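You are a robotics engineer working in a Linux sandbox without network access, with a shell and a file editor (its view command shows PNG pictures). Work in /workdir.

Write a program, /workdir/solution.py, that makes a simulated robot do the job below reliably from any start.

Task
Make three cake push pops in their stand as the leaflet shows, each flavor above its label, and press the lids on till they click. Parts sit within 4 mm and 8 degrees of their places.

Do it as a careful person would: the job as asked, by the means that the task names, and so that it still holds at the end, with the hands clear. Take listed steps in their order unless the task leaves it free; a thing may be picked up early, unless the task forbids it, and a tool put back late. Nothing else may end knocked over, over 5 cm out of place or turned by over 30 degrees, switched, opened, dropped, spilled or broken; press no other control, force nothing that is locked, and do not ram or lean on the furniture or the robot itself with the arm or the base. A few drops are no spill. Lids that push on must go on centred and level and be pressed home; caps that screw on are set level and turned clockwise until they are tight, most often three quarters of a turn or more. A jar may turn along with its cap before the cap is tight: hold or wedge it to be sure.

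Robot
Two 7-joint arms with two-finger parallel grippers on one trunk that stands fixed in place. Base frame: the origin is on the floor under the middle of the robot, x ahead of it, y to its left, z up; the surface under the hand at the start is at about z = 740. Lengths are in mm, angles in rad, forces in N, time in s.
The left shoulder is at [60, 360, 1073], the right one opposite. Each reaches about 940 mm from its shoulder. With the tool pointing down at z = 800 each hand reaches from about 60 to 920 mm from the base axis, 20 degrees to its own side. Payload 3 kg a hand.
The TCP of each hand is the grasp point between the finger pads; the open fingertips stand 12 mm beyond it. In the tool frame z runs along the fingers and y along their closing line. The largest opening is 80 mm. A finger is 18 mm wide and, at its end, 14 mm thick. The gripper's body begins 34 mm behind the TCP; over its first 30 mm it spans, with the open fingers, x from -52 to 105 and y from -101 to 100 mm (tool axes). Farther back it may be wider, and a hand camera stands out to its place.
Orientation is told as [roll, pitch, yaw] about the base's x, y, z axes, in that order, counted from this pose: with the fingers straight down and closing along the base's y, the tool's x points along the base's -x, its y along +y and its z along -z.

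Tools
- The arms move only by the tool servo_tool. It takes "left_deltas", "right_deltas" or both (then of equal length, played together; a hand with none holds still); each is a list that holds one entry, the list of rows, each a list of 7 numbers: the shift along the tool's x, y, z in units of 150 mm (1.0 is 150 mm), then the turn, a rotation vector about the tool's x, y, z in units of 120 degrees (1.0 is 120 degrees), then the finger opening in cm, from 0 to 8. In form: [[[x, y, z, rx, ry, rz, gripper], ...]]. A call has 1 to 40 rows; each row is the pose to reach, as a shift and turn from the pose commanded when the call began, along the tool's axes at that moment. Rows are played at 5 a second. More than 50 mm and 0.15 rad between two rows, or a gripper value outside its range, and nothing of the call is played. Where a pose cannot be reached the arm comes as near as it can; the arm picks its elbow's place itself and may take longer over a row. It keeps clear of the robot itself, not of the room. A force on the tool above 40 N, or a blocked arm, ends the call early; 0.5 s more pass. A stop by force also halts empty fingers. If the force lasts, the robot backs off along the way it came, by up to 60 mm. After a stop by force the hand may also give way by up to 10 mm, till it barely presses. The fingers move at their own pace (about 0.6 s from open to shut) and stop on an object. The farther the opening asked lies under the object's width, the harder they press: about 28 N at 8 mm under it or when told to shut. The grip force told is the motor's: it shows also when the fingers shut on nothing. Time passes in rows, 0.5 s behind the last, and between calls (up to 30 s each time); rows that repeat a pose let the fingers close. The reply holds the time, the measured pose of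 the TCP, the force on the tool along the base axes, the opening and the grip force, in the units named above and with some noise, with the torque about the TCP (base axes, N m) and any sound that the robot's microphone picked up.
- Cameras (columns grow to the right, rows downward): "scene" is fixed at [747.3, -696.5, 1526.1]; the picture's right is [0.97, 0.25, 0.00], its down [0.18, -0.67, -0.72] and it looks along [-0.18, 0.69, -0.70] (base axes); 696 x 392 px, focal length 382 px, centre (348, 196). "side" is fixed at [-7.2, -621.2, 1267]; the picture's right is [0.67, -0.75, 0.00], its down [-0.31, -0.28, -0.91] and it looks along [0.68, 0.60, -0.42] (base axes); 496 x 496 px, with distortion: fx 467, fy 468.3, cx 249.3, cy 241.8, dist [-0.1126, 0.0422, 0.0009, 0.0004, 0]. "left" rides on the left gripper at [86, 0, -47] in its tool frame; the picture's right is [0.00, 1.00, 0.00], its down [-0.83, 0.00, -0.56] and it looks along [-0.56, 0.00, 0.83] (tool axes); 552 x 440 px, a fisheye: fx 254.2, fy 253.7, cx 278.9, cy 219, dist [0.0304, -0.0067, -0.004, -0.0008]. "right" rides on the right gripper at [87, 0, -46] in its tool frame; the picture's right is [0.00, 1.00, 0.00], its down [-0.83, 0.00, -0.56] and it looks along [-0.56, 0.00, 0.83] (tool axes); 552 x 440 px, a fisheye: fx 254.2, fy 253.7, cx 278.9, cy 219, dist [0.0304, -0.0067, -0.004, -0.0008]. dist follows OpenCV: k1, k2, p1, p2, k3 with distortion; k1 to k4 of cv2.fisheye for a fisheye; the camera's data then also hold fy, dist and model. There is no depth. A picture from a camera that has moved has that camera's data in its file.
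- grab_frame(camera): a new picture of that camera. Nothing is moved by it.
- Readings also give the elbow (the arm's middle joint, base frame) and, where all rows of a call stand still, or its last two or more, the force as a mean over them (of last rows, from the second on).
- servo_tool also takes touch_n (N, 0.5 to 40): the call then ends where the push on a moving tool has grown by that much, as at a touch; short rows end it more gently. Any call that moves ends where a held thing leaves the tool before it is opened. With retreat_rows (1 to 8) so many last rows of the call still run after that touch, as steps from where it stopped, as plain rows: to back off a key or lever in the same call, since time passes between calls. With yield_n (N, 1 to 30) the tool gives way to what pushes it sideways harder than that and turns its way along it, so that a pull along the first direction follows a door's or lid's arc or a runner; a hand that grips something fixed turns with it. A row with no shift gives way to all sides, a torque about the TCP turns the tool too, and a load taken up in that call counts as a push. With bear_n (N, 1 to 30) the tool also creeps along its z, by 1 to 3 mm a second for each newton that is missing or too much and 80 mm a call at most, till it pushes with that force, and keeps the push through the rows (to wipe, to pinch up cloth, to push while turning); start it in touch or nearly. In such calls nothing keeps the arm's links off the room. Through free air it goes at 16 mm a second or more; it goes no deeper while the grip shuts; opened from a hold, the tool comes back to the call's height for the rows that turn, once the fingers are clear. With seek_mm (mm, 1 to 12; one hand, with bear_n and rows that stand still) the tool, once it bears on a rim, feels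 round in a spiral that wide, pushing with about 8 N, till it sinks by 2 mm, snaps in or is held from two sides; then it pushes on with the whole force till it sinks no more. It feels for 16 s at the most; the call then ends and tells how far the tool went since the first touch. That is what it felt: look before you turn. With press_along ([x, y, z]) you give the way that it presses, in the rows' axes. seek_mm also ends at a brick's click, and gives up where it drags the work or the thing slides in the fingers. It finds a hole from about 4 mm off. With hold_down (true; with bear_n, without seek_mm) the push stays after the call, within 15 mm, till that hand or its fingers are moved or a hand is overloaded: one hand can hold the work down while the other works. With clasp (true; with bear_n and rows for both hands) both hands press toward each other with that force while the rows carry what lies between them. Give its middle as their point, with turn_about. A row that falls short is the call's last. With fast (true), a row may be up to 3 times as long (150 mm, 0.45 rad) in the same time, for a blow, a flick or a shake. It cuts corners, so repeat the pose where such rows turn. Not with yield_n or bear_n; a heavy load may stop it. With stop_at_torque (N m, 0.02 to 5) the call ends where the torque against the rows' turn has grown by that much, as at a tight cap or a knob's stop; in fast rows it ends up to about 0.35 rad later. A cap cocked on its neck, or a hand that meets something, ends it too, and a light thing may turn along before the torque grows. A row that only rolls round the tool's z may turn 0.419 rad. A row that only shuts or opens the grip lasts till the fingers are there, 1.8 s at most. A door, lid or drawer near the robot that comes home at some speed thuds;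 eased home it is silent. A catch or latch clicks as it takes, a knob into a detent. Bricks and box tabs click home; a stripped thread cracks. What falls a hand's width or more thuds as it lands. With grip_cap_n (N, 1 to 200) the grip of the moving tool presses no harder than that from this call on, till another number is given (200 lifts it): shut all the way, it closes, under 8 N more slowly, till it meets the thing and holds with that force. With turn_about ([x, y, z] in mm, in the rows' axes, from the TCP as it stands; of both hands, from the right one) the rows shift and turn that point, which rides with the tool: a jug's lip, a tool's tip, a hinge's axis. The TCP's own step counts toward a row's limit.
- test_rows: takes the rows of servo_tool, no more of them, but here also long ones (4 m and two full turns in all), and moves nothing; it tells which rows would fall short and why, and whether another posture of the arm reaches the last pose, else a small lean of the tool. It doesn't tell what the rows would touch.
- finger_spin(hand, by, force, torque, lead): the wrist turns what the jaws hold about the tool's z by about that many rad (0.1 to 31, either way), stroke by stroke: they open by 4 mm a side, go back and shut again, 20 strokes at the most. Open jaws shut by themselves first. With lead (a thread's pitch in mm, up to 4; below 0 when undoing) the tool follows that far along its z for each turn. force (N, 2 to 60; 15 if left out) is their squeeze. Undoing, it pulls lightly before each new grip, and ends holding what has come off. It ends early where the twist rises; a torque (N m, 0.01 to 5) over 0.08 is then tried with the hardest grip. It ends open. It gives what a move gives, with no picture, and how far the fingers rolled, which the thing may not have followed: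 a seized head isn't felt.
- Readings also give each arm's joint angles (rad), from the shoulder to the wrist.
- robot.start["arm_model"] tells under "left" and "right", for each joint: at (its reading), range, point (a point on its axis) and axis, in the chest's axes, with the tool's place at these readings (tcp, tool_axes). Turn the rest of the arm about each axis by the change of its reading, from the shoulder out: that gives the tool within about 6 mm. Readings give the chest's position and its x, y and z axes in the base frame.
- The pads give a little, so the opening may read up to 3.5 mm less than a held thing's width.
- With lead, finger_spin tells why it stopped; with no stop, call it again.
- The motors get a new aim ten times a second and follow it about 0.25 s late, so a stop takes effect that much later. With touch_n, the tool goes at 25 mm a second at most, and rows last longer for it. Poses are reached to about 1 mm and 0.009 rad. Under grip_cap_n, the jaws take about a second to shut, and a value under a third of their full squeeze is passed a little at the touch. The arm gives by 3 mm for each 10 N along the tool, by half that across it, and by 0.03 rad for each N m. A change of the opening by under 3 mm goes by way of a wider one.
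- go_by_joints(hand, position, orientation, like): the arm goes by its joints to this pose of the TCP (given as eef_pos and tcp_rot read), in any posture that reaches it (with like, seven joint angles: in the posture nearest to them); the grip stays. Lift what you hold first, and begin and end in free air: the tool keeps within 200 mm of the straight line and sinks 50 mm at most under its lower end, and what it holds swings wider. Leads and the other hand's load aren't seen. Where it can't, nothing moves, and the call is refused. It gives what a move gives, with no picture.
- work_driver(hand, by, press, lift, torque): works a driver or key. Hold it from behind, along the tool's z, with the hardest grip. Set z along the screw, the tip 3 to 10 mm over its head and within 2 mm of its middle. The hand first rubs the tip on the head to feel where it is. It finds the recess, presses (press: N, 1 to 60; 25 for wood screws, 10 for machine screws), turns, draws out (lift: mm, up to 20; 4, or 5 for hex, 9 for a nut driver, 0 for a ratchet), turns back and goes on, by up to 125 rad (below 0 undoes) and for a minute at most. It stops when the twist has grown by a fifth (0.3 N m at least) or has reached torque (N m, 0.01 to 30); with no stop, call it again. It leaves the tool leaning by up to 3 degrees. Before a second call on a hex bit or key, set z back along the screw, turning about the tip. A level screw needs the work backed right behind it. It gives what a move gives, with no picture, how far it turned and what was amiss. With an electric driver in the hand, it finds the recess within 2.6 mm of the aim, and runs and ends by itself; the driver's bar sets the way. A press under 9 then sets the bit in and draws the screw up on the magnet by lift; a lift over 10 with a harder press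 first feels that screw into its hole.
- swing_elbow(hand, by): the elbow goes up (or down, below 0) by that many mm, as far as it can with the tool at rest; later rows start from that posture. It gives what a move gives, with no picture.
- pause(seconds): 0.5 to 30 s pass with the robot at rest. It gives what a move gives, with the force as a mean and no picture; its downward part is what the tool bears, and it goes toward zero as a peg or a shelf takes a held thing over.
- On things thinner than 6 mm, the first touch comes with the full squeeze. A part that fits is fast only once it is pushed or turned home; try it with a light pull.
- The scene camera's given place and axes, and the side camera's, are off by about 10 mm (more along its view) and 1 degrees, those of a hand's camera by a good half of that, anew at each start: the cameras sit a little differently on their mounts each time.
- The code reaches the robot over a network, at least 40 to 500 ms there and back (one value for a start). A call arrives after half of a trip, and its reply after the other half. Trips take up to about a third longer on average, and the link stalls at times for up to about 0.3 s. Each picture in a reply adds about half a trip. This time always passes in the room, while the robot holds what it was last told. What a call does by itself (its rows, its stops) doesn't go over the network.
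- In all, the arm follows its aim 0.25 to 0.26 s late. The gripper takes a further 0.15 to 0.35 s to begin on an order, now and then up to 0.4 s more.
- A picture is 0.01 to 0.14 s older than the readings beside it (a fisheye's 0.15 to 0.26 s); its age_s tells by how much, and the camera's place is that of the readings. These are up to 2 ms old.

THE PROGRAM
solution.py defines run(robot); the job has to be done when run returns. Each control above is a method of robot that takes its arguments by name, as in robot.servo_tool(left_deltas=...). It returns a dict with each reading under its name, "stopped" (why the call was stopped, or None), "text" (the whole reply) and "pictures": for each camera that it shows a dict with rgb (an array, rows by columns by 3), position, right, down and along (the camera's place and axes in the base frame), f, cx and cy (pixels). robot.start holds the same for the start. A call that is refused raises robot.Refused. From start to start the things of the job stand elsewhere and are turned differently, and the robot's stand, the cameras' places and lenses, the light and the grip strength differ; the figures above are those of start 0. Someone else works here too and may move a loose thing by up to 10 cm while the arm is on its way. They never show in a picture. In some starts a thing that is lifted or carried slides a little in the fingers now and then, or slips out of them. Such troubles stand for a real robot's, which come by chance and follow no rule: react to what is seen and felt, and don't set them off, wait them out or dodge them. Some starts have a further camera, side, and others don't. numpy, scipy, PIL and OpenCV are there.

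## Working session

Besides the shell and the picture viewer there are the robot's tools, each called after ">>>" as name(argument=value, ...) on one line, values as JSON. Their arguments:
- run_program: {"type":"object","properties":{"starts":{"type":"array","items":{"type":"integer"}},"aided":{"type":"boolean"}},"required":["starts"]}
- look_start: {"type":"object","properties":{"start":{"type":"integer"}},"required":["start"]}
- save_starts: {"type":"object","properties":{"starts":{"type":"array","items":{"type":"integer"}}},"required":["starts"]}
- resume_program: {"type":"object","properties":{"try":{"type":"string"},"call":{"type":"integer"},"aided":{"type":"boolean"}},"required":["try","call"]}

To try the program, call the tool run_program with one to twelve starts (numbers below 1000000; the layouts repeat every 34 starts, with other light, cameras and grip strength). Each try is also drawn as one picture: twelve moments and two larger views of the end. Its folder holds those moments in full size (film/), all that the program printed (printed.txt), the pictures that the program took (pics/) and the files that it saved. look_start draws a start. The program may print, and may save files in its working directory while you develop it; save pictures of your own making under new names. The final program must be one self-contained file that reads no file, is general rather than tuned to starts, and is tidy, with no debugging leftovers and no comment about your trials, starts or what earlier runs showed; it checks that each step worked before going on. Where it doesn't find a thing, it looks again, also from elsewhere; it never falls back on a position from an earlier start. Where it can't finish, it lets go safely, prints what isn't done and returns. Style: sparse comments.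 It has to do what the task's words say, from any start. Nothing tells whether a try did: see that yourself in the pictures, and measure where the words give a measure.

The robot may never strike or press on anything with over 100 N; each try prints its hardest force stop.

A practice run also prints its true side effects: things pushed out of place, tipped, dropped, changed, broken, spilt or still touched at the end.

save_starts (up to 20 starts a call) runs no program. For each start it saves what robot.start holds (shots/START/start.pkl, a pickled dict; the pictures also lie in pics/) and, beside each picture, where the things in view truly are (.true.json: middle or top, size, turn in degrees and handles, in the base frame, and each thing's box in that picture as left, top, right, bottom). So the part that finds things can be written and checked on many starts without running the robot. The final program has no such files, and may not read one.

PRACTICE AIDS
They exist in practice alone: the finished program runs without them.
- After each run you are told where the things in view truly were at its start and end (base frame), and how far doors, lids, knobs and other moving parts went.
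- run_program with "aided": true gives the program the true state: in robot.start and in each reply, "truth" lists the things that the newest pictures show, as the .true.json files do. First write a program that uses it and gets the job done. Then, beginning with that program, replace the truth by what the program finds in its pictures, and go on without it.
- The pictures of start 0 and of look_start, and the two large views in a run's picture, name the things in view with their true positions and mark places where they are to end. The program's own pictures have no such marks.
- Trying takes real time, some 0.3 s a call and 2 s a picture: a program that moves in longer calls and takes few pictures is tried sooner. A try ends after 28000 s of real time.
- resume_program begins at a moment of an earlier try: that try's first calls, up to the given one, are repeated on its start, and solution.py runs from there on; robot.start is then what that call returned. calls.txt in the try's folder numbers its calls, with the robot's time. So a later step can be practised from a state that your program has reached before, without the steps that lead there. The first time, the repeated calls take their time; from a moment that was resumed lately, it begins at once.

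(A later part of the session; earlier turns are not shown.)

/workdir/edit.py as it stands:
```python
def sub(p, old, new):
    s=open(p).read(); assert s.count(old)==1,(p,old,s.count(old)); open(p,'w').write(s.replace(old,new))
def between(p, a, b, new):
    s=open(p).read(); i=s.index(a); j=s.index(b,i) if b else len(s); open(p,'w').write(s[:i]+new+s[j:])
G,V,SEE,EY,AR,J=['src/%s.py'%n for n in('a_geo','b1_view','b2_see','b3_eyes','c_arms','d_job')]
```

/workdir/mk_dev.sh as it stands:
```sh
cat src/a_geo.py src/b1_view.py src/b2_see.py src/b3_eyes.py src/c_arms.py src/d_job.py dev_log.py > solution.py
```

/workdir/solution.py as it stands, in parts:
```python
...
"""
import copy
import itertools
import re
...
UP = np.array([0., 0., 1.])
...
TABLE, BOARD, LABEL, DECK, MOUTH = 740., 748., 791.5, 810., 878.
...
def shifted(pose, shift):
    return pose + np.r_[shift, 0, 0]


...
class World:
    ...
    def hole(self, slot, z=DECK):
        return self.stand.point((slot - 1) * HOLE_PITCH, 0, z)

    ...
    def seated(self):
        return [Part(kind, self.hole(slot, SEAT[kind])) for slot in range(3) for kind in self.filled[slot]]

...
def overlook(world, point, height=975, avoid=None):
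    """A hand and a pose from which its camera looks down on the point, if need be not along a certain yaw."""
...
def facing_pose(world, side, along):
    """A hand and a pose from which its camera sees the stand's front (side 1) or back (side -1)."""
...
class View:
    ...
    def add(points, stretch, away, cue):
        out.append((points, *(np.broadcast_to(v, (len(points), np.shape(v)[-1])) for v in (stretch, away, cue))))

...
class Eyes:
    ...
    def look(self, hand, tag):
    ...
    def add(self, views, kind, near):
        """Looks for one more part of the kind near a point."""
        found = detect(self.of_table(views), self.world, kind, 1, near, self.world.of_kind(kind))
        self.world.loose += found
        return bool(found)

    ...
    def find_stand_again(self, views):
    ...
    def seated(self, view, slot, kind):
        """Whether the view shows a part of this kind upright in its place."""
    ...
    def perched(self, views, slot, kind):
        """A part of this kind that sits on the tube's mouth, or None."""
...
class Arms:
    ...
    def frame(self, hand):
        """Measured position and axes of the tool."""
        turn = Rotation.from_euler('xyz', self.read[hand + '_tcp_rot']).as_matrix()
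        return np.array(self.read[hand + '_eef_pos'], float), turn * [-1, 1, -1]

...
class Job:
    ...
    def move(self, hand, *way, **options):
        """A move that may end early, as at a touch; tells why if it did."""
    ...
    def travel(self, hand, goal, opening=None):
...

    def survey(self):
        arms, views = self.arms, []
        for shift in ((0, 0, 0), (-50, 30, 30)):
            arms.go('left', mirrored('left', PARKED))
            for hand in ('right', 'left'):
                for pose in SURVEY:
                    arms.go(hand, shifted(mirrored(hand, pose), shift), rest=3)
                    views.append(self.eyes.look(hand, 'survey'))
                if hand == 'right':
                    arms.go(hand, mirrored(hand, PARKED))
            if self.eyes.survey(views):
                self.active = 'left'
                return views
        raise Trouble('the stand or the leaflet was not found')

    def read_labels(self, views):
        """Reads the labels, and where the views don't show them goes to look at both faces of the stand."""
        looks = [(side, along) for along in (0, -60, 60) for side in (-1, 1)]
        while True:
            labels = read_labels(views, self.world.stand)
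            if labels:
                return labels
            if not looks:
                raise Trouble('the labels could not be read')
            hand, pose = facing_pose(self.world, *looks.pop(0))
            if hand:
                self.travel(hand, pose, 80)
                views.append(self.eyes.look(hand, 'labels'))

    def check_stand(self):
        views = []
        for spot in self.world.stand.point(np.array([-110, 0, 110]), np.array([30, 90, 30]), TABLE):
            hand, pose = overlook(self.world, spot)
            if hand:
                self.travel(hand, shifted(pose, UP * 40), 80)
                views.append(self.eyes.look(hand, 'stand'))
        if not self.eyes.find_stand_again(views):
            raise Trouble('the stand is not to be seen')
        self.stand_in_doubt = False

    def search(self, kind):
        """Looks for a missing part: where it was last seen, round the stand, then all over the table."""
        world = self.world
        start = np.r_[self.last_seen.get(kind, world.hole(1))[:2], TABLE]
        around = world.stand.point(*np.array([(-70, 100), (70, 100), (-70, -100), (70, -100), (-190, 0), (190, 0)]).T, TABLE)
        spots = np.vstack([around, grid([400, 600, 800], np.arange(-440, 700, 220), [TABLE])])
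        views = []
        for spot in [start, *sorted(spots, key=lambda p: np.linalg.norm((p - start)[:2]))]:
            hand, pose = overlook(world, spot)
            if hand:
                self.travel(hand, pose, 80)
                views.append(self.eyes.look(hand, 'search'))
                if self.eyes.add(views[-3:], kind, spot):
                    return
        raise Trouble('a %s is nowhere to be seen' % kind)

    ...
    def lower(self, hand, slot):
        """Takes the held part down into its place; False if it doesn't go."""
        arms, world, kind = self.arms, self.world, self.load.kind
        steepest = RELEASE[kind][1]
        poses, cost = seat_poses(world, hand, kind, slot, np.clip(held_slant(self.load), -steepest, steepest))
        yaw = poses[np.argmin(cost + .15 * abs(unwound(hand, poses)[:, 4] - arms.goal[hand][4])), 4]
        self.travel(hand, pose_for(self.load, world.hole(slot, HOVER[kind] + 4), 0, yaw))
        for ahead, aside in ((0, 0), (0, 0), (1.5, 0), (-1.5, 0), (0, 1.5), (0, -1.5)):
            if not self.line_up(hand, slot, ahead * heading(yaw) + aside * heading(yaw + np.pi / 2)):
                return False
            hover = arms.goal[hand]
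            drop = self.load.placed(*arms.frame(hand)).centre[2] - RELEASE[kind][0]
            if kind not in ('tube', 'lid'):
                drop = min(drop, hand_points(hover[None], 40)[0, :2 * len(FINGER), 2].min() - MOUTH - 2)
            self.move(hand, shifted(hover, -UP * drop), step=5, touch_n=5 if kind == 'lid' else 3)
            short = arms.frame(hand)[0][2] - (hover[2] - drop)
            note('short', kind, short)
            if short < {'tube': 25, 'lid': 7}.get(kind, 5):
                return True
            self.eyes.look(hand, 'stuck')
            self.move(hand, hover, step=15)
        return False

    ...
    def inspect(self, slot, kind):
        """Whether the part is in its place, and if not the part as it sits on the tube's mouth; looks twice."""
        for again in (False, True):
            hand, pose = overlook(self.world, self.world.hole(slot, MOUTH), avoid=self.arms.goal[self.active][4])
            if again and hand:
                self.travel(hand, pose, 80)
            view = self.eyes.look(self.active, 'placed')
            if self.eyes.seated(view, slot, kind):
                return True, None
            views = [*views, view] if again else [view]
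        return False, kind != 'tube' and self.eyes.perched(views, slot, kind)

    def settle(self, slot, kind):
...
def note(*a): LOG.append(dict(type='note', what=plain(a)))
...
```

```bash
cd /workdir && cat src/b1_view.py src/b2_see.py
```

```text
# ---------------------------------------------------------------- pictures

def remap(image, pixels, **options):
    flat = np.asarray(pixels, np.float32).reshape(-1, 2)
    padded = np.resize(flat, (len(flat) // 1024 + 1, 1024, 2))
    out = cv2.remap(image, padded, None, cv2.INTER_LINEAR, **options)
    return out.reshape((-1,) + image.shape[2:])[:len(flat)].reshape(pixels.shape[:-1] + image.shape[2:])


class View:
    """A hand camera's picture. Its channels are log brightness, log red/green and log blue/green."""

    def __init__(self, picture, hand, frame, opening):
        self.hand, self.frame, self.opening = hand, frame, opening
        self.given = np.array(picture['position'], float), np.array([picture[k] for k in ('right', 'down', 'along')])
        self.focal, self.centre = np.array([picture['f'], picture['fy']]), np.array([picture['cx'], picture['cy']])
        self.dist = picture['dist']
        self.rgb = picture['rgb']
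        r, g, b = np.moveaxis(np.log(self.rgb.astype(np.float32) + 6), -1, 0)
        self.image = np.dstack([(r + 2 * g + b) / 4, r - g, b - g])
        self.remount(np.zeros(6))

    def remount(self, mount):
        """Applies the camera's mounting error: a shift and a turn in its own axes."""
        position, axes = self.given
        self.position = position + mount[:3] @ axes
        self.axes = Rotation.from_rotvec(mount[3:]).as_matrix() @ axes
        self.clear = self.unhidden()

    def lens(self, q):
        off = np.hypot(q[..., 0], q[..., 1]) + 1e-9
        angle = np.arctan2(off, q[..., 2])
        bent = np.minimum(angle, 1.4) ** 2
        k = self.dist
        scale = angle * (1 + bent * (k[0] + bent * (k[1] + bent * (k[2] + bent * k[3])))) / off
        return self.centre + self.focal * q[..., :2] * scale[..., None]

    def project(self, points):
        return self.lens((points - self.position) @ self.axes.T)

    def unhidden(self):
        """1 where the picture shows the room, 0 on its dark border and on the hand."""
        lit = cv2.morphologyEx((self.rgb.max(2) > 12).astype(np.uint8), cv2.MORPH_OPEN, np.ones((3, 3)))
        mask = np.zeros_like(lit)
        cv2.fillConvexPoly(mask, cv2.convexHull(cv2.findNonZero(lit)), 1)
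        position, axes = self.frame

        def pixels(points):
            return self.project(position + points @ axes.T).round().astype(np.int32)

        edge = pixels(grid([19], np.linspace(-110, 110, 23), [-26]))
        cv2.fillPoly(mask, [np.vstack([edge, [[2000, edge[-1, 1]], [2000, 2000], [-2000, 2000], [-2000, edge[0, 1]]]])], 0)
        for side in (1, -1):
            for part in (grid([-9, 9], [0, 15], [-6, 12]),
                         np.vstack([grid([-10, 10], [4, 16], [-4]), grid([-12, 12], [7, 26], [-23, -36])])):
                cv2.fillConvexPoly(mask, cv2.convexHull(pixels((part + [0, self.opening / 2, 0]) * [1, side, 1])), 0)
        return cv2.erode(mask, np.ones((5, 5)), borderValue=0).astype(np.float32)

    def without(self, bodies):
        """This view with the bodies, each a cloud of points, blanked out."""
        view = copy.copy(self)
        view.clear = self.clear.copy()
        for points in bodies:
            cv2.fillConvexPoly(view.clear, cv2.convexHull(self.project(points).round().astype(np.int32)), 0)
        return view

    def sample(self, points, image=None):
        """The channels at these points of the room, and whether the points are in sight."""
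        pixels = self.project(points)
        return remap(self.image if image is None else image.astype(np.float32), pixels), remap(self.clear, pixels) > .99


def plane(x, y, z):
    return grid(x, y, [z]).reshape(len(x), len(y), 3)


def mosaic(views, points, measure=lambda image: image):
    """The mean over the views of a measure of their pictures at the points, and the sum of the weights."""
    total = weights = 0
    for view in views:
        values, ok = view.sample(points, measure(view.image))
        weight = ok * np.minimum(300 / np.linalg.norm(points - view.position, axis=-1), 1.2) ** 4
        total, weights = total + values.T * weight.T, weights + weight
    return (total / (weights.T + 1e-6)).T.astype(np.float32), weights


def tracks(views, cell=1.25, half=11, search=14):
    """Points of the table's pattern as rows of point, view, column, row; and a first guess at where they are."""
    x, y = np.arange(300, 1000, cell), np.arange(-700, 760, cell)
    floor = plane(x, y, (TABLE + BOARD) / 2)
    maps = []
    for view in views:
        grey, ok = view.sample(floor, view.image[..., 0].copy())
        ok &= np.linalg.norm(floor - view.position, axis=-1) < 1.55 * (view.position[2] - TABLE)
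        grey = cv2.GaussianBlur(grey, (0, 0), .9) - cv2.GaussianBlur(grey, (0, 0), 5)
        maps.append((grey, cv2.erode(ok.astype(np.uint8), np.ones((2 * half + 9,) * 2), borderValue=0)))
    rows, points, reach = [], [], half + search
    taken = np.zeros_like(maps[0][1])
    for first, (grey, ok) in enumerate(maps):
        corners = cv2.goodFeaturesToTrack(grey, 250, 1e-3, 12, mask=ok & (1 - taken), blockSize=13)
        for j, i in [] if corners is None else corners[:, 0].astype(int):
            if not (reach <= i < len(x) - reach and reach <= j < len(y) - reach):
                continue
            patch, seen = grey[i - half:i + half + 1, j - half:j + half + 1], [(first, i, j)]
            for other, (image, shown) in enumerate(maps):
                if other == first or not shown[i, j]:
                    continue
                fit = cv2.matchTemplate(image[i - reach:i + reach + 1, j - reach:j + reach + 1], patch, cv2.TM_CCOEFF_NORMED)
                a, b = np.unravel_index(fit.argmax(), fit.shape)
                if fit[a, b] > .8 and 0 < min(a, b) and max(a, b) < 2 * search:
                    seen.append((other, i + a - search + vertex(*fit[a - 1:a + 2, b]), j + b - search + vertex(*fit[a, b - 1:b + 2])))
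            if len(seen) > 1:
                cv2.circle(taken, (int(j), int(i)), 6, 1, -1)
                rows += [(len(points), k, *views[k].project(floor[0, 0] + [cell * u, cell * v, 0])) for k, u, v in seen]
                points.append(floor[i, j])
    return np.array(rows), np.array(points)


def vertex(before, peak, after):
    return .5 * (before - after) / min(before - 2 * peak + after, -1e-9)


def calibrate(views):
    """Mounting errors of the hand cameras, by adjusting them together with the tracked points."""
    rows, points = tracks(views)
    point, seen_in, pixels = rows[:, 0].astype(int), rows[:, 1].astype(int), rows[:, 2:]
    mounts, usual = np.zeros(12), np.tile([4, 4, 8, .01, .01, .01], 2)

    def misses(mounts, points):
        out = np.zeros_like(pixels)
        for k, view in enumerate(views):
            mount, (position, axes) = mounts.reshape(2, 6)[HANDS.index(view.hand)], view.given
            q = ((points[point[seen_in == k]] - position) @ axes.T - mount[:3]) @ Rotation.from_rotvec(mount[3:]).as_matrix().T
            out[seen_in == k] = view.lens(q) - pixels[seen_in == k]
        return out

    def per_point(values):
        out = np.zeros((len(points),) + values.shape[1:])
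        np.add.at(out, point, values)
        return out

    for scale in (8, 8, 5, 3, 2, 1.5, 1, 1, .7, .7, .7, .5, .5, .5, .5):
        miss = misses(mounts, points)
        weight = 6 / (1 + (miss ** 2).sum(1) / scale ** 2) ** 2
        by_mount = np.stack([misses(mounts + 1e-3 * d, points) - miss for d in np.diag(usual)], -1) * 1e3
        by_point = np.stack([misses(mounts, points + 1e-2 * d) - miss for d in np.eye(3)], -1) * 1e2
        jac = np.concatenate([by_point, by_mount, miss[..., None]], -1)
        normal = per_point(np.einsum('n,nki,nkj->nij', weight, jac, jac))
        # Points near the table's or a board's height are drawn to it.
        off = points[:, 2] - np.where(points[:, 2] > (TABLE + BOARD) / 2, BOARD, TABLE)
        pull = 1 / (1 + (off / scale / 2) ** 2) ** 2 * (scale < 2)
        normal[:, 2, 2] += pull
        normal[:, 2, -1] += pull * off
        own = np.linalg.solve(normal[:, :3, :3] + 1e-3 * np.eye(3), normal[:, :3, 3:])
        reduced = (normal[:, 3:, 3:] - normal[:, 3:, :3] @ own).sum(0)
        step = -np.linalg.solve(reduced[:12, :12] + np.eye(12), reduced[:12, 12] + mounts / usual)
        mounts, points = mounts + step * usual, points - own @ np.r_[step, 1]
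    good = np.linalg.norm(misses(mounts, points), axis=1) < 1
    note('calibrated', mounts, len(rows), good.mean(), points[per_point(good) > 2])
    return dict(zip(HANDS, mounts.reshape(2, 6)))


def wood_colors(views):
    """The table's color in each camera; all other colors are told from it."""
    floor, colors = grid(np.arange(380, 800, 6), np.arange(-500, 600, 6), [TABLE]), {}
    for hand in HANDS:
        seen = np.vstack([c[ok] for c, ok in (v.sample(floor) for v in views if v.hand == hand)])
        color = np.median(seen, 0)
        for spread in (.1, .05, .03):
            color = np.median(seen[np.linalg.norm(seen[:, 1:] - color[1:], axis=1) < spread], 0)
        colors[hand] = color
    return colors


# ---------------------------------------------------------------- fitting edge models

# TINT is the mix of the channels in which wood and marble look alike; green counts up.
TINT, BRIGHT = np.array([0, -.865, -.5]), np.array([1., 0, 0])
COLOR = {'cocoa': (.115, .12), 'berry': (.39, .38), 'lemon': (.015, -.47), 'moss': (-.25, -.32),
         'lid': (-.16, .13), 'mushroom': (.75, .2), 'marble': (-.11, .19)}
AROUND = np.arange(0, 360, 10) * DEG
EDGE, LINE = np.array([0, 0, 0, 1, 0.]), np.array([0, 0, 0, 0, 1.])


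def step(*mix):
    """The cue for an edge whose inside exceeds its outside in this mix of channels."""
    return np.r_[np.sum(mix, 0), 0, 0]


def solid(kind):
    return step(TINT * 5 / (TINT[1:] @ COLOR[kind]))


# Bodies: profile (radius, height), cues on the outline. Circles: radius, height, outward side, cue, near half only.
SPONGE = ((0, -12.5), (17.7, -12.5), (20, -10.2), (20.1, 11.6), (19.2, 12.5), (0, 12.5))
BAND = step(TINT * 25, BRIGHT * -5)
BODIES = {'tube': [(((0, -4), (24.7, -4), (24.3, 64), (0, 64)), (step(TINT * 90), EDGE)),
                   (((0, -64.5), (3.8, -60), (4, -4)), (EDGE, EDGE, step([8, -10, 17])))],
          'lid': [(((0, -11.8), (28, -11.8), (29, -1), (24, 9.5), (0, 12)), (step(TINT * 60), EDGE))],
          'moss': [(SPONGE, (solid('moss'), EDGE)),
                   (((0, 19), (8.4, 19.3), (9.4, 22), (8.3, 26), (4.8, 29.2), (0, 30.1)), (solid('mushroom'),) * 2)],
          **{kind: [(SPONGE, (solid(kind), solid(kind), EDGE))] for kind in FLAVORS}, 'hole': []}
CIRCLES = {'tube': [(24.7, -4, 0, EDGE, True), (24.7, 0, 0, EDGE, True), (25.2, 54, 0, LINE, False),
                    (25.2, 54, 0, LINE, True), (24, 64, 0, EDGE, False)],
           'lid': [(28.4, -9, 1, BAND, True), (28, -11.8, -1, BAND, True), (24, 9.5, 0, EDGE, True)],
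           'hole': [(5, 0, 0, step(BRIGHT * -8), False)],
           **dict.fromkeys(FLAVORS + ('moss',), [(19.8, 12.2, 0, EDGE, True), (20, 11.6, 0, LINE, True)])}
# A cup is a tube whose stick is hidden in the stand.
BODIES['cup'], CIRCLES['cup'] = BODIES['tube'][:1], CIRCLES['tube']


def bottom(part):
    """Height of a part's lowest point."""
    radius, height = np.vstack([profile for profile, _ in BODIES[part.kind]]).T
    return part.centre[2] + (height * part.axis[2] - radius * np.sqrt(max(1 - part.axis[2] ** 2, 0))).min()


def contours(part, eye):
    """The edges that a part shows to an eye: points, their stretch of edge, a direction out of the part, cues."""
    a = part.axis
    toward = eye - part.centre
    u = unit(toward - a * (toward @ a) + 1e-6)
    w = np.cross(a, u)
    radial = np.outer(np.cos(AROUND), u) + np.outer(np.sin(AROUND), w)
    out = [(np.zeros((0, 3)),) * 3 + (np.zeros((0, 5)),)]

    def add(points, stretch, away, cue):
        out.append((points, *(np.broadcast_to(v, (len(points), np.shape(v)[-1])) for v in (stretch, away, cue))))

    def circle(radius, height, keep, away, cue):
        add((part.at(height) + radius * radial)[keep], np.cross(a, radial)[keep] * radius * AROUND[1], away[keep], cue)

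    for profile, cues in BODIES[part.kind]:
        profile = np.array(profile, float)
        normals = unit(np.diff(profile, axis=0)[:, ::-1] * [1, -1])
        faces = [n[0] * radial + n[1] * a for n in normals]
        for i, (radius, height) in enumerate(profile[1:-1]):
            sight = eye - part.at(height) - radius * radial
            rim = (faces[i] * sight).sum(1) * (faces[i + 1] * sight).sum(1) < 0
            for cue in cues:
                circle(radius, height, rim, faces[i] + faces[i + 1], cue)
        for p, q, n in zip(profile, profile[1:], normals):
            cos = (n @ p - n[1] * (toward @ a)) / (n[0] * (toward @ u) + 1e-9)
            if abs(cos) < 1:
                count = int(np.linalg.norm(q - p) / 4) + 1
                radius, height = (p + np.outer((np.arange(count) + .5) / count, q - p)).T
                for side in (cos * u + np.sqrt(1 - cos ** 2) * w, cos * u - np.sqrt(1 - cos ** 2) * w):
                    for cue in cues:
                        add(part.centre + np.outer(height, a) + np.outer(radius, side),
                            ((q - p)[0] * side + (q - p)[1] * a) / count, n[0] * side + n[1] * a, cue)
    for radius, height, outward, cue, near in CIRCLES[part.kind]:
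        keep = radial @ toward > (radius if near else -np.inf)
        circle(radius, height, keep, 0 * radial + outward * a if outward else radial, cue)
    return [np.vstack(v) for v in zip(*out)]


SAMPLE_STEP = .7


def evidence(view, points, stretch, away, cues, pivot, reach):
    """For each edge point: how well an edge fits at offsets across it, how it moves with a twist, its weight."""
    pixels = view.project(points)
    slope = np.stack([view.project(points + .1 * d) - pixels for d in np.eye(3)], -1) * 10
    along = np.einsum('nij,nj->ni', slope, stretch)
    normal = unit(along)[:, ::-1] * [1, -1]
    pull = np.einsum('ni,nij->nj', normal, slope)
    flip = np.where((pull * away).sum(1) < 0, -1, 1)[:, None]
    normal, pull = normal * flip, pull * flip
    line = pixels[:, None] + np.arange(-reach, reach + 1)[:, None] * SAMPLE_STEP * normal[:, None]
    profile = sum(remap(view.image, line + .3 * k * along[:, None]) for k in (-1, 0, 1)) / 3
    drop = ndimage.gaussian_filter1d(profile, 1.3, 1, order=1) * -4.5
    curve = ndimage.gaussian_filter1d(profile, 1.5, 1, order=2) * 9
    strength = np.maximum(np.einsum('nkc,nc->nk', drop, cues[:, :3]), 0) \
        + cues[:, 3:4] * np.linalg.norm(drop * [16, 22, 22], axis=-1) + cues[:, 4:] * np.linalg.norm(curve * [20, 20, 20], axis=-1)
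    shown = remap(view.clear, line) > .99
    fitness = strength * shown / (1.5 + ndimage.maximum_filter1d(strength, 13, 1))
    weight = np.sqrt(np.linalg.norm(along, axis=1)) * shown[:, reach - 3:reach + 4].all(1)
    return fitness, np.hstack([pull, np.cross(points - pivot, pull)]) / SAMPLE_STEP, weight


def fit(views, edges, moved, thing, freedom, rounds=3, trust=.004):
    """Moves a thing until its edges lie best on those in the views; returns it and a quality from 0 to 1.

    Each row of freedom is a shift and a turn about the thing's centre, as large as may be expected.
    """
    rng = np.random.default_rng(0)
    freedom = np.array(freedom, float)
    total, quality = np.zeros(len(freedom)), 0.
    for narrowing in (1, .4, .15, .1)[:rounds]:
        near = min(np.linalg.norm(v.position - thing.centre) for v in views)
        size = np.sqrt((freedom[:, :3] ** 2).sum() + 900 * (freedom[:, 3:] ** 2).sum())
        reach = int(np.clip(narrowing * size * 900 / near, 10, 70))
        found = [evidence(v, *edges(thing, v.position), thing.centre, reach) for v in views]
        fitness, pull, weight = (np.concatenate(v) for v in zip(*found))
        if np.count_nonzero(weight) < 8:
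            return thing, 0.
        fitness, pull, weight = fitness[weight > 0], pull[weight > 0] @ freedom.T, weight[weight > 0] / weight.sum()
        rows = np.arange(len(weight)) * fitness.shape[1]
        best, spread = np.zeros(len(freedom)), np.eye(len(freedom)) * narrowing ** 2
        for _ in range(7):
            tries = np.vstack([best, rng.multivariate_normal(best, spread, 30 + 50 * len(freedom))])
            offsets = tries @ pull.T
            blur = .22 * np.sqrt(offsets.var(0).mean())
            soft = ndimage.gaussian_filter1d(fitness, blur + .1, 1).ravel()
            at = np.clip(offsets + reach, 0, 2 * reach - 1e-3)
            low = at.astype(int)
            match = (soft[rows + low] * (1 - at + low) + soft[rows + low + 1] * (at - low)) @ weight
            order = np.argsort(trust * ((tries + total) ** 2).sum(1) - match)[:max(10, len(tries) // 10)]
            best, quality = tries[order[0]], match[order[0]]
            spread = .8 * np.atleast_2d(np.cov(tries[order].T)) + .08 * spread
        total += best
        thing = moved(thing, best @ freedom)
    return thing, quality


def moved_part(part, twist):
    return Part(part.kind, part.centre + twist[:3], Rotation.from_rotvec(twist[3:]).apply(part.axis))


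def freedoms(*spreads):
    return np.diag(spreads)[np.array(spreads) > 0]


def fit_part(views, part, freedom, **options):
    return fit(views, contours, moved_part, part, freedom, **options)


def fit_resting(views, part, spread, **options):
    """Fits a part that stays at its height and lean."""
    return fit_part(views, part, freedoms(spread, spread, 0, 0, 0, spread * .035 * (abs(part.axis[2]) < .9)), **options)


def fit_freely(views, part, spread, lean, **options):
    u = unit(np.cross(part.axis, [.03, 1, .02]))
    turns = np.hstack([np.zeros((2, 3)), lean * np.array([u, np.cross(part.axis, u)])])
    return fit_part(views, part, np.vstack([freedoms(spread, spread, spread, 0, 0, 0), turns]), **options)


def moved_fixture(fixture, twist):
    return Fixture(*(fixture.centre + twist[:3])[:2], fixture.angle + twist[5])


def hole_edges(stand, eye):
    holes = [contours(Part('hole', stand.point(u, 0, DECK)), eye) for u in (-HOLE_PITCH, 0, HOLE_PITCH)]
    return [np.vstack(v) for v in zip(*holes)]


def straight_edges(lines):
    """Edges from lines, each given by its ends, a direction out of the thing and a cue."""
    out = []
    for a, b, away, cue in lines:
        count = int(np.linalg.norm(b - a) / 10)
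        out.append([np.linspace(a, b, count + 2)[1:-1], *(np.tile(v, (count, 1)) for v in ((b - a) / count, away, cue))])
    return [np.vstack(v) for v in zip(*out)]


def deck_edges(stand):
    corners = stand.point(*(np.array([(1, 1), (1, -1), (-1, -1), (-1, 1)]) * STAND_HALF).T, DECK)
    return straight_edges([(a, b, a + b - 2 * corners.mean(0), EDGE) for a, b in zip(corners, np.roll(corners, 1, 0))])


def leaflet_edges(leaflet, eye):
    """The foot and the two sides of the leaflet's face."""
    rise = 250 * (UP * np.cos(LEAFLET_LEAN) - leaflet.front * np.sin(LEAFLET_LEAN))
    a, b = leaflet.point(np.array([-LEAFLET_HALF, LEAFLET_HALF]), 0, TABLE + 1)
    return straight_edges([(a, b, -rise, step([0, -12, 20])), (a, a + rise, a - b, step([5, -12, 20])),
                           (b, b + rise, b - a, step([5, -12, 20]))])
```

```bash
cd /workdir && cat src/b3_eyes.py; cat dev_log.py; cat ev.py
```

```text
# ---------------------------------------------------------------- finding things

CELL = 2.
MAP_X, MAP_Y = np.arange(280, 1000, CELL), np.arange(-700, 760, CELL)
PALE = np.array([0, -.5, .85])
CLEAR_TINT = {'tube': (.033, .02), 'lid': (.078, .03)}
CUP_TEMPLATE = [(-30, 30, -20, 20, 1), (-30, 30, 30, 38, -.3), (-30, 30, -38, -30, -.3),
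                (-90, -48, 10, 25, -.2), (-90, -48, -25, -10, -.2)]
STICK_TEMPLATE = [(-90, -45, -3, 3, 3), (-90, -45, 7, 12, -1.5), (-90, -45, -12, -7, -1.5)]
FOOT_TEMPLATE = [(-205, 205, 2, 10, -1), (-205, 205, -10, -2, 1), (-250, -215, -10, -2, -.25), (215, 250, -10, -2, -.25)]
# Fits better than LIKELY show that a part is there, those better than SURE that it rests in the usual way.
LIKELY, SURE = .34, {'tube': .4, 'lid': .43, **dict.fromkeys(FLAVORS + ('moss',), .52)}
HELD = {'tube': .36, 'lid': .45, **dict.fromkeys(FLAVORS + ('moss',), .45)}
# Tilts in degrees: on the edge of a board, and after a fall.
LEAN = {'lid': 13, **dict.fromkeys(FLAVORS + ('moss',), 20)}
FALLEN = {'lid': (), 'moss': (90, 129), **dict.fromkeys(FLAVORS, (90,))}


def blur(image, sigma):
    return cv2.GaussianBlur(image.astype(np.float32), (0, 0), sigma)


def likeness(kind):
    """A measure from 0 to 1 of how much each pixel looks like this kind of thing."""
    def measure(image):
        image = blur(image, 2 if kind == 'tube' else 1)
        if kind in CLEAR_TINT:
            middle, spread = CLEAR_TINT[kind]
            return np.exp(-((image @ TINT - middle) / spread) ** 2) * (image[..., 2] > -.03)
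        color = np.array(COLOR[kind])
        return np.exp(-((image[..., 1:] - color) ** 2).sum(-1) / (.04 + .2 * np.linalg.norm(color)) ** 2)
    return measure


def sweep(layers, angles):
    """Turns templates over their maps; gives the best response at each cell and its angle.

    A layer is a map and a list of rectangles: from, to, least and most distance to the side, weight.
    """
    best, turn = -np.inf, 0
    for angle in angles:
        response = 0
        for image, boxes in layers:
            size = np.abs(np.array(boxes)[:, :4]).max() // CELL + 8
            u, v, _ = Fixture(0, 0, angle).local(plane(*[CELL * np.arange(-size, size + 1)] * 2, 0))
            masks = [(np.clip(.5 - corner(a - u, u - b, c - v, v - d) / CELL, 0, 1), w) for a, b, c, d, w in boxes]
            response = response + cv2.filter2D(image, -1, sum(m * w / m.sum() for m, w in masks), borderType=cv2.BORDER_REPLICATE)
        best, turn = np.maximum(best, response), np.where(response > best, angle, turn)
    return best, turn


def peaks(response, least, apart):
    """Cells of the local maxima, the highest first."""
    top = (response == ndimage.maximum_filter(response, int(2 * apart / CELL) + 1)) & (response > least)
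    return sorted(zip(*np.nonzero(top)), key=lambda cell: -response[cell])


def nearest_views(views, point, count):
    seeing = [view for view in views if view.sample(point[None])[1][0]]
    return sorted(seeing, key=lambda view: np.linalg.norm(view.position - point))[:count]


def find_stand(views):
    """The stand, by its three dark holes."""
    deck = plane(MAP_X, MAP_Y, DECK)
    bright = mosaic(views, deck)[0][..., 0]
    dark = blur(bright, 4) - blur(bright, 1.2)
    spots = np.array([deck[cell] for cell in peaks(dark, .03, 8)[:80]]).reshape(-1, 3)
    rows = [(remap(dark, (np.linspace(a, b, 3) - deck[0, 0])[:, 1::-1] / CELL).min(), a, b)
            for i, a in enumerate(spots) for b in spots[:i] if abs(np.linalg.norm(b - a) - 2 * HOLE_PITCH) < 6]
    depth, a, b = max(rows, key=lambda row: row[0], default=(0, 0, 0))
    note('stand', depth)
    if depth < .08:
        return None
    a, b = sorted((a, b), key=lambda end: -end[1])
    stand = Fixture(*(a + b)[:2] / 2, np.arctan2(*(b - a)[1::-1]))
    return fit(nearest_views(views, (a + b) / 2, 6), hole_edges, moved_fixture, stand, freedoms(2, 2, 0, 0, 0, .02))[0]


def read_labels(views, stand):
    """The flavors that the colored bands of the labels show, on whichever face they are; None if unclear."""
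    readings = []
    u, z = grid(np.linspace(-26, 26, 14), LABEL + np.linspace(-3.5, 3.5, 4)).T
    for side in (1, -1):
        facing = [v for v in views if side * stand.local(v.position)[1] > .45 * (v.position[2] - DECK) + STAND_HALF[1]]
        if not facing:
            continue
        colors, weights = mosaic(facing, stand.point(np.add.outer([-HOLE_PITCH, 0, HOLE_PITCH], u), side * STAND_HALF[1], z))
        if (weights > 0).mean(1).min() > .4:
            bands = np.array([np.median(band[seen > 0], 0)[1:] for band, seen in zip(colors, weights)])
            readings += [(np.linalg.norm(bands - [COLOR[kind] for kind in order]), order)
                         for order in itertools.permutations(FLAVORS)]
    (mismatch, labels), (runner_up, _) = sorted(readings + [(1, ())] * 2)[:2]
    note('labels', mismatch, runner_up, labels)
    return labels if mismatch < min(.45, .7 * runner_up) else None


def find_leaflet(views):
    """The leaflet, by the pale edge of its foot."""
    floor = plane(MAP_X, MAP_Y, TABLE + 1)
    pale = mosaic(views, floor, lambda image: np.clip(image @ PALE, 0, .25))[0]
    response, turn = sweep([(pale, FOOT_TEMPLATE)], np.arange(-130, -49, 2) * DEG)
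    fits = [fit(nearest_views(views, floor[cell], 6), leaflet_edges, moved_fixture, Fixture(*floor[cell][:2], turn[cell]),
                freedoms(4, 10, 0, 0, 0, .02)) for cell in peaks(response, .03, 40)[:8]]
    leaflet, quality = max(fits, key=lambda found: found[1], default=(None, 0))
    note('leaflet', quality)
    return leaflet if quality > .3 else None


def open_floor(world, points):
    return np.minimum(world.stand_distance(points), world.leaflet_distance(points)) > 0


def find_boards(views, world):
    """The marble boards as fixtures with their half sizes, and points well inside the table's edge."""
    floor = plane(MAP_X, MAP_Y, BOARD - 2)
    colors, weights = mosaic(views, floor)
    seen = (weights > .05) & open_floor(world, floor)
    patches = ndimage.label(ndimage.binary_opening((np.linalg.norm(colors[..., 1:], axis=-1) < .09) & seen, iterations=5))[0]
    wood = patches == np.bincount(patches[patches > 0]).argmax()
    table = cv2.fillConvexPoly(np.zeros(wood.shape, np.uint8), cv2.convexHull(cv2.findNonZero(wood.astype(np.uint8))), 1)
    marble = (np.linalg.norm(colors[..., 1:] - COLOR['marble'], axis=-1) < .1) & (colors @ TINT < .04) & seen & (table > 0)
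    marble = ndimage.binary_opening(ndimage.binary_fill_holes(ndimage.binary_closing(marble, iterations=3)), np.ones((9, 9)))
    patches, count = ndimage.label(marble)
    boards = []
    for points in (floor[patches == n + 1] for n in range(count)):
        if len(points) * CELL ** 2 > 9000:
            centre, size, angle = cv2.minAreaRect(points[:, :2].astype(np.float32))
            boards.append((Fixture(*centre, angle * DEG), np.array(size) / 2))
    inner = ndimage.distance_transform_edt(np.pad(table, 1))[1:-1, 1:-1] * CELL > 105
    return boards, floor[::7, ::7][inner[::7, ::7]] * [1, 1, 0] + UP * TABLE


def resting(kind, spot, axis, floor):
    part = Part(kind, spot, axis)
    part.centre[2] += floor - bottom(part)
    return part


def tilted(tilts, turns):
    return [np.cos(tilt * DEG) * UP + np.sin(tilt * DEG) * heading(turn * DEG) for tilt, turn in grid(tilts, turns)]


def examine(views, guess, floors=(TABLE, BOARD)):
    """The pose near the guess that fits the views best, and how well."""
    kind, views = guess.kind, nearest_views(views, guess.centre, 4)
    if not views:
        return guess, 0

    def best(axes, floors, **options):
        return max((fit_resting(views, resting(kind, guess.centre, axis, floor), 7, **options)
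                    for axis in axes for floor in floors), key=lambda found: found[1])

    part, quality = best([unit(guess.axis * [1, 1, 0]) if kind == 'tube' else UP], floors)
    start = part if kind == 'tube' else best(tilted([LEAN[kind]], range(0, 360, 45)), [min(floors)], rounds=2)[0]
    free, score = fit_freely(views, start, 3, .15)
    if score > quality + (.03 if free.axis @ part.axis < np.cos(7 * DEG) else .12):
        part, quality = free, score
    if quality < SURE[kind] and kind != 'tube':
        axes = tilted(FALLEN[kind], range(0, 180 if kind in FLAVORS else 360, 30))
        fallen, score = fit_freely(views, best(axes + [guess.axis, -UP], [np.mean(floors)], rounds=2)[0], 4, .1)
        if score > quality + .08:
            part, quality = fallen, score
    return part, quality


def detect(views, world, kind, count, near=None, known=()):
    """Up to count parts of a kind, anywhere or near a point, other than the known ones."""
    x, y = (MAP_X, MAP_Y) if near is None else (c + np.arange(-190, 191, CELL) for c in near[:2])
    floor = plane(x, y, 769 if kind == 'tube' else 758)
    like = mosaic(views, floor, likeness(kind))[0] * open_floor(world, floor)
    if kind == 'tube':
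        pale = mosaic(views, floor, lambda image: np.clip(
            (blur(image, 1) - blur(image, 6)) @ (PALE + .75 * BRIGHT + 2 * TINT), -.1, .1))[0]
        response, turn = sweep([(like, CUP_TEMPLATE), (pale, STICK_TEMPLATE)], np.arange(0, 360, 6) * DEG)
    else:
        response = blur(like, 11 / CELL)
    found = []
    for cell in peaks(response, .2, 22)[:count + len(known) + 3]:
        guess = Part(kind, floor[cell])
        if kind == 'tube':
            guess = Part(kind, floor[cell] - 30 * heading(turn[cell]), heading(turn[cell]))
        if any(part.distance(floor[cell][None])[0] < 0 for part in [*known, *found]):
            continue
        part, quality = examine(views, guess)
        note('candidate', kind, floor[cell], response[cell], quality, part.centre, part.axis)
        if quality > LIKELY and all(np.linalg.norm(part.centre - other.centre) > 25 for other in [*known, *found]):
            part.views = nearest_views(views, part.centre, 3)
            found.append(part)
        if len(found) == count:
            break
    return found


def screens(world):
    """Clouds of points on the fixtures, and on what stands in the stand."""
    bodies = [world.stand.point(*grid([u, u + 50], [-42, 0, 42], [TABLE + 3, DECK]).T) for u in range(-125, 125, 50)]
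    for u, z in grid(np.arange(-210, 210, 60), np.arange(TABLE, LEAFLET_TOP, 53)):
        along, height = grid([u - 3, u + 63], [z, z + 55]).T
        bodies.append(world.leaflet.point(along, 2 - (height - TABLE) * np.tan(LEAFLET_LEAN), height))
    return bodies + [outline(part) for part in world.seated() if part.kind in ('tube', 'lid')]


def fit_held(view, load, spread=3.5, lean=.16):
    """A held part, in the tool's axes, as the view shows it, and how well it fits."""
    x, y, z = np.eye(3)
    sideways = .6 * lean if load.kind == 'lid' else .02
    freedom = [(spread * x, 0 * x), (spread * z, 0 * x), (.8 * y, 0 * x), (0 * x, (lean + .001) * y),
               (0 * x, (sideways + .001) * np.cross(y, load.axis))]
    freedom = (np.array(freedom) @ view.frame[1].T).reshape(-1, 6)
    part, quality = fit_part([view], load.placed(*view.frame), freedom, rounds=4)
    return part.held(*view.frame), quality


class Eyes:
    """Takes pictures with the hand cameras and keeps the world up to date."""

    def __init__(self, arms, world):
        self.arms, self.world = arms, world
        self.mounts = self.wood = None

    def look(self, hand, tag):
        picture = self.arms.call('grab_frame', camera=hand)['pictures'][hand]
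        view = View(picture, hand, self.arms.frame(hand), self.arms.width(hand))
        mark(tag, view)
        if self.wood:
            view.remount(self.mounts[hand])
            view.image -= self.wood[hand]
        return view

    def of_table(self, views):
        bodies = screens(self.world)
        return [view.without(bodies) for view in views]

    def survey(self, views):
        """Calibrates the cameras and finds everything; False if the stand or the leaflet isn't found."""
        world = self.world
        if not self.wood:
            self.mounts = calibrate(views)
            for view in views:
                view.remount(self.mounts[view.hand])
            self.wood = wood_colors(views)
            for view in views:
                view.image -= self.wood[view.hand]
        world.stand, world.leaflet = find_stand(views), find_leaflet(views)
        if not (world.stand and world.leaflet):
            return False
        views = self.of_table(views)
        world.boards, spots = find_boards(views, world)
        world.bare = spots[world.board_distance(spots) > 42]
        for kind in GRASP:
            world.loose += detect(views, world, kind, COUNT[kind])
        note('survey', world.stand, world.leaflet, world.boards, world.loose)
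        return True

    def add(self, views, kind, near):
        """Looks for one more part of the kind near a point."""
        found = detect(self.of_table(views), self.world, kind, 1, near, self.world.of_kind(kind))
        self.world.loose += found
        return bool(found)

    def find_again(self, part, view):
        """Updates a loose part from a closer view; False if it is no longer there."""
        on_tube = part.centre[2] > DECK + 30
        view = view if on_tube else self.of_table([view])[0]
        here, quality = fit_resting([view], part, 7)
        unmoved = quality > LIKELY and np.linalg.norm(here.centre - part.centre) < 5
        part.views = (part.views[-5:] if unmoved else []) + [view]
        found, quality = examine(part.views, part, [bottom(part)] if on_tube else (TABLE, BOARD))
        found = fit_resting(nearest_views(part.views, found.centre, 2) or [view], found, 1.5)[0]
        latest = fit_resting([view], found, 1, rounds=1)[1]
        note('again', part.kind, part.centre, found.centre, found.axis, quality, latest)
        if min(quality, latest) > LIKELY:
            part.centre, part.axis = found.centre, found.axis
            return True
        self.world.loose.remove(part)
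        self.add([view], part.kind, part.centre)
        return False

    def in_hand(self, view, load):
        """The held part as it now sits in the fingers; None where it can't be made out."""
        found, quality = fit_held(view, load)
        if quality < HELD[load.kind]:
            turned = [Part(load.kind, load.centre + [shift, 0, sink], Rotation.from_rotvec([0, turn, 0]).apply(load.axis))
                      for turn, shift, sink in grid([-.6, -.3, 0, .3, .6], [-5, 0, 5], [0, 6])]
            found, quality = max([(found, quality)] + [fit_held(view, guess) for guess in turned], key=lambda f: f[1])
        if load.kind != 'tube' and found.axis @ load.axis > np.cos(5 * DEG):
            found = fit_held(view, Part(load.kind, found.centre, load.axis), 1.5, 0)[0]
        note('held', load.kind, load.centre, load.axis, found.centre, found.axis, quality)
        return found if quality > .27 else None

    def of_slot(self, view, slot):
        """The view without what stands in the other holes, as far as that is nearer than this one."""
        def distance(point):
            return np.linalg.norm((point - view.position)[:2])

        return view.without([outline(Part('cup' if part.kind == 'tube' else 'lid', part.centre)) for part in self.world.seated()
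                             if part.kind in ('tube', 'lid') and distance(part.centre) < distance(self.world.hole(slot)) - 20])

    def target(self, view, slot, load):
        """The middle of the hole, or of the tube, under the held part; None if it isn't there."""
        guess = Part('hole', self.world.hole(slot)) if load.kind == 'tube' else Part('cup', self.world.hole(slot, SEAT['tube']))
        held = load.placed(*view.frame)
        cover = [outline(Part('cup', held.centre, held.axis)), outline(held)[24:]] if load.kind == 'tube' else [outline(held)]
        view = self.of_slot(view, slot).without(cover)
        found, quality = fit_resting([view], guess, 2.2)
        if quality < .4:
            other, score = max((fit_resting([view], moved_part(guess, np.r_[shift, 0, 0, 0, 0]), 2.5)
                                for shift in grid([-6, 0, 6], [-6, 0, 6])), key=lambda f: f[1])
            if score > max(quality + .08, .4):
                found, quality = other, score
        note('target', guess.centre, found.centre, quality)
        if quality > .4 and np.linalg.norm(found.centre - guess.centre) > 2.5:
            self.world.stand = moved_fixture(self.world.stand, np.r_[found.centre - guess.centre, 0, 0, 0])
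        return found.centre if quality > .3 else None

    def find_stand_again(self, views):
        world = self.world

        def edges(stand, eye):
            parts = [Part('cup', stand.point(u, 0, SEAT['tube'])) if filled else Part('hole', stand.point(u, 0, DECK))
                     for u, filled in zip((-HOLE_PITCH, 0, HOLE_PITCH), world.filled)]
            return [np.vstack(v) for v in zip(deck_edges(stand), *(contours(part, eye) for part in parts))]

        guesses = [moved_fixture(world.stand, np.r_[shift, 0, 0, 0, 0]) for shift in grid(*[np.arange(-100, 101, 20)] * 2)]
        rough = [fit(views, edges, moved_fixture, guess, freedoms(8, 8, 0, 0, 0, .06), rounds=1) for guess in guesses]
        stand, quality = max((fit(views, edges, moved_fixture, guess, freedoms(8, 8, 0, 0, 0, .06))
                              for guess, _ in sorted(rough, key=lambda f: -f[1])[:8]), key=lambda f: f[1])
        note('stand moved', stand, quality)
        if quality > LIKELY:
            world.stand = stand
        return quality > LIKELY

    def seated(self, view, slot, kind):
        """Whether the view shows a part of this kind upright in its place."""
        guess = Part('cup' if kind == 'tube' else kind, self.world.hole(slot, SEAT[kind]))
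        part, quality = fit_part([self.of_slot(view, slot)], guess, freedoms(2, 2, 3, .07, .07, 0))
        off = part.centre - guess.centre
        note('seated', kind, off, part.axis, quality)
        return quality > LIKELY and np.linalg.norm(off) < (4 if kind == 'lid' else 6) \
            and part.axis[2] > np.cos((7 if kind in ('tube', 'lid') else 18) * DEG)

    def perched(self, views, slot, kind):
        """A part of this kind that sits on the tube's mouth, or None."""
        guesses = [Part(kind, self.world.hole(slot, z), UP + lean * heading(turn))
                   for z in (MOUTH - 3, MOUTH + 10) for lean, turn in [(0., 0.), *grid([.45], YAWS[::8])]]
        part, quality = max((fit_freely(views, guess, 5, .2) for guess in guesses), key=lambda f: f[1])
        note('perched', kind, part.centre, part.axis, quality)
        return part if quality > LIKELY + .06 else None


import pickle, traceback
LOG = []
def plain(a):
    if isinstance(a, (list, tuple)): return [plain(b) for b in a]
    if isinstance(a, (Part, Fixture)): return {k: v for k, v in vars(a).items() if k != 'views'}
    return a.copy() if isinstance(a, np.ndarray) else a
def note(*a): LOG.append(dict(type='note', what=plain(a)))
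def mark(tag, view): LOG[-1].update(tag=tag, frame=view.frame, width=view.opening)
class Spy:
    def __init__(s, r): s.r, s.start, s.Refused = r, r.start, r.Refused; s.n = 0
    def __getattr__(s, name):
        def call(**kw):
            r = getattr(s.r, name)(**kw); s.n += 1
            e = dict(type=name, n=s.n, opts={k: v for k, v in kw.items() if 'deltas' not in k}, truth=r.get('truth'),
                     reply={k: v for k, v in r.items() if k not in ('pictures', 'truth')})
            e['hand'] = kw.get('hand') or kw.get('camera') or ('left' if 'left_deltas' in kw else 'right')
            if name == 'grab_frame':
                p = dict(r['pictures'][kw['camera']]); p['png'] = cv2.imencode('.png', p.pop('rgb'))[1]; e['pic'] = p
            LOG.append(e); return r
        return call
real_run = run
def run(robot):
    try: real_run(Spy(robot))
    except Exception: print(traceback.format_exc()[-900:])
    finally: pickle.dump(LOG, open('log.pkl', 'wb'))
"""one line of notable events per run, plus the true end state"""
import pickle,sys,glob,numpy as np
np.set_printoptions(precision=0,suppress=True,linewidth=200)
A=np.array
for d in sys.argv[1:]:
    L=pickle.load(open(d+'/log.pkl','rb')); out=[]; kind=None; n=0; minq={}
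    for e in L:
        if e['type']=='note':
            w=e['what']; k=w[0]
            if k=='plan': kind=w[1]; out.append('|'+kind[:2]+('' if w[3] else '>')+(str(int(w[4])) if w[4]>9 else ''))
            elif k in('clear','regrasp','slipped','slipped over the place','blocked','no room','not taken','by joints','untangle','stand moved'): out.append(k.replace('not taken','nt')+'#%d'%n)
            elif k in('touched','width'): out.append('%s%s#%d'%(k,np.round(w[1]),n))
            elif k=='again':
                if min(w[5],w[6])<.4: out.append('again(%.2f,%.2f)#%d'%(w[5],w[6],n))
                if w[1]!='tube' and w[4][2]<.99: out.append('tilt%.0f'%np.degrees(np.arccos(w[4][2])))
            elif k=='held':
                ang=np.degrees(np.arccos(min(1,w[3]@w[5]))); sh=np.linalg.norm(w[2]-w[4])
                if ang>3 or sh>3 or w[6]<(.36 if w[1]=='tube' else .45): out.append('held(%.0fmm,%.0fdeg,q%.2f)#%d'%(sh,ang,w[6],n))
            elif k=='target' and (w[3]<.4 or np.linalg.norm(w[1]-w[2])>3.5): out.append('target(%.0fmm,q%.2f)#%d'%(np.linalg.norm(w[1]-w[2]),w[3],n))
            elif k=='seated' and (w[4]<.42 or np.linalg.norm(w[2])>3.2): out.append('seated(%s,q%.2f)#%d'%(w[2],w[4],n))
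            elif k=='perched': out.append('perched(%s,q%.2f)#%d'%(w[2],w[4],n))
            elif k=='short' and abs(w[2])>2.5: out.append('short%.0f#%d'%(w[2],n))
            elif k=='pushed': out.append('p%.1f'%w[1])
        else:
            n=e['n']; r=e['reply']; s=r.get('stopped') or ''
            if e.get('tag')=='search': out.append('s')
            if e['type']=='servo_tool':
                if 'left the tool' in s: out.append('SLIP#%d@%s'%(n,r[e['hand']+'_eef_pos']))
                elif s and 'as was asked' not in s: out.append('STOP#%d%s %s'%(n,r[e['hand']+'_eef_pos'],s[:60]))
                if 'snap' in r['text']: out.append('snap')
                if 'thud' in r['text']: out.append('thud')
    print(d[5:],' '.join(out).replace('. ',' ').replace('.]',']'))
```

```bash
cd /workdir && cat > e1.py <<'EOF'
exec(open('edit.py').read())
sub(J, """            self.move(hand, shifted(hover, -UP * drop), step=5, touch_n=5 if kind == 'lid' else 3)
            short = arms.frame(hand)[0][2] - (hover[2] - drop)
            note('short', kind, short)
            if short < {'tube': 25, 'lid': 7}.get(kind, 5):
                return True
            self.eyes.look(hand, 'stuck')
""", """            clicks = arms.clicks
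            self.move(hand, shifted(hover, -UP * drop), step=5, touch_n=5 if kind == 'lid' else 3)
            short = arms.frame(hand)[0][2] - (hover[2] - drop)
            note('short', kind, short)
            if short < {'tube': 25, 'lid': 7}.get(kind, 5) or (kind == 'lid' and arms.clicks > clicks):
                return True
""")
sub(J, """    def survey(self):
        arms, views = self.arms, []
""", """    def views_from(self, hand, pose, tag):
        """The view from this pose in a list, which is empty where no hand gets there."""
        if hand:
            with contextlib.suppress(Blocked):
                self.travel(hand, pose, 80)
                return [self.eyes.look(hand, tag)]
        return []

    def survey(self):
        arms, views = self.arms, []
""")
sub(J, """            hand, pose = facing_pose(self.world, *looks.pop(0))
            if hand:
                self.travel(hand, pose, 80)
                views.append(self.eyes.look(hand, 'labels'))
""", """            views += self.views_from(*facing_pose(self.world, *looks.pop(0)), 'labels')
""")
sub(J, """            hand, pose = overlook(self.world, spot)
            if hand:
                self.travel(hand, shifted(pose, UP * 40), 80)
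                views.append(self.eyes.look(hand, 'stand'))
        if not self.eyes.find_stand_again(views):""", """            views += self.views_from(*overlook(self.world, spot, 1015), 'stand')
        if not (views and self.eyes.find_stand_again(views)):""")
sub(J, """            hand, pose = overlook(world, spot)
            if hand:
                self.travel(hand, pose, 80)
                views.append(self.eyes.look(hand, 'search'))
                if self.eyes.add(views[-3:], kind, spot):
                    return
""", """            fresh = self.views_from(*overlook(world, spot), 'search')
            views += fresh
            if fresh and self.eyes.add(views[-3:], kind, spot):
                return
""")
sub(J, """        for again in (False, True):
            hand, pose = overlook(self.world, self.world.hole(slot, MOUTH), avoid=self.arms.goal[self.active][4])
            if again and hand:
                self.travel(hand, pose, 80)
            view = self.eyes.look(self.active, 'placed')
            if self.eyes.seated(view, slot, kind):
                return True, None
            views = [*views, view] if again else [view]
        return False, kind != 'tube' and self.eyes.perched(views, slot, kind)
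""", """        views = [self.eyes.look(self.active, 'placed')]
        if self.eyes.seated(views[0], slot, kind):
            return True, None
        yaw = self.arms.goal[self.active][4]
        views += self.views_from(*overlook(self.world, self.world.hole(slot, MOUTH), avoid=yaw), 'placed')
        if self.eyes.seated(views[-1], slot, kind):
            return True, None
        return False, kind != 'tube' and self.eyes.perched(views, slot, kind)
""")
sub(G, "import copy\n", "import contextlib\nimport copy\n")
EOF
python3 e1.py && sh mk_dev.sh && python3 -c "import ast;ast.parse(open('solution.py').read())" && ls; ls tries 2>/dev/null | tail -30
```

```text
  File "/workdir/e1.py", line 17
    """, """    def views_from(self, hand, pose, tag):
         ^^^^^^^^^^^^^^^^^^^^^^^^^^^^^^^^^^^^^^^^^^^^^
SyntaxError: invalid syntax. Perhaps you forgot a comma?
```

```bash
cd /workdir && python3 - <<'EOF'
s=open('e1.py').read()
s=s.replace('"""The view from this pose in a list, which is empty where no hand gets there."""','\\"\\"\\"The view from this pose in a list, which is empty where no hand gets there.\\"\\"\\"')
open('e1.py','w').write(s)
EOF
python3 e1.py && sh mk_dev.sh && python3 -c "import ast;ast.parse(open('solution.py').read())" && ls | head -80; sed -n '/def views_from/,/return \[\]/p' src/d_job.py
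```

```text
calls.py
cam0.py
dev_aided.py
dev_log.py
devdata.py
devworld.py
diag.py
e1.py
edit.py
ev.py
events.py
lib0.py
lib1.py
mk_aided.sh
mk_dev.sh
pic.py
pics
rawpics.py
runs
seg.py
shots
showlog.py
slips.py
solution.py
src
src_v1
start0
t_al.py
t_cal.py
t_col.py
t_dbg.py
t_face.py
t_fit.py
t_geom.py
t_hand.py
t_ik.py
t_lab.py
t_leaf.py
t_mos.py
t_pick.py
t_plan.py
t_seat.py
t_shape.py
t_sur.py
t_x.py
tr.py
up.py
v
    def views_from(self, hand, pose, tag):
        """The view from this pose in a list, which is empty where no hand gets there."""
        if hand:
            with contextlib.suppress(Blocked):
                self.travel(hand, pose, 80)
                return [self.eyes.look(hand, tag)]
        return []
```

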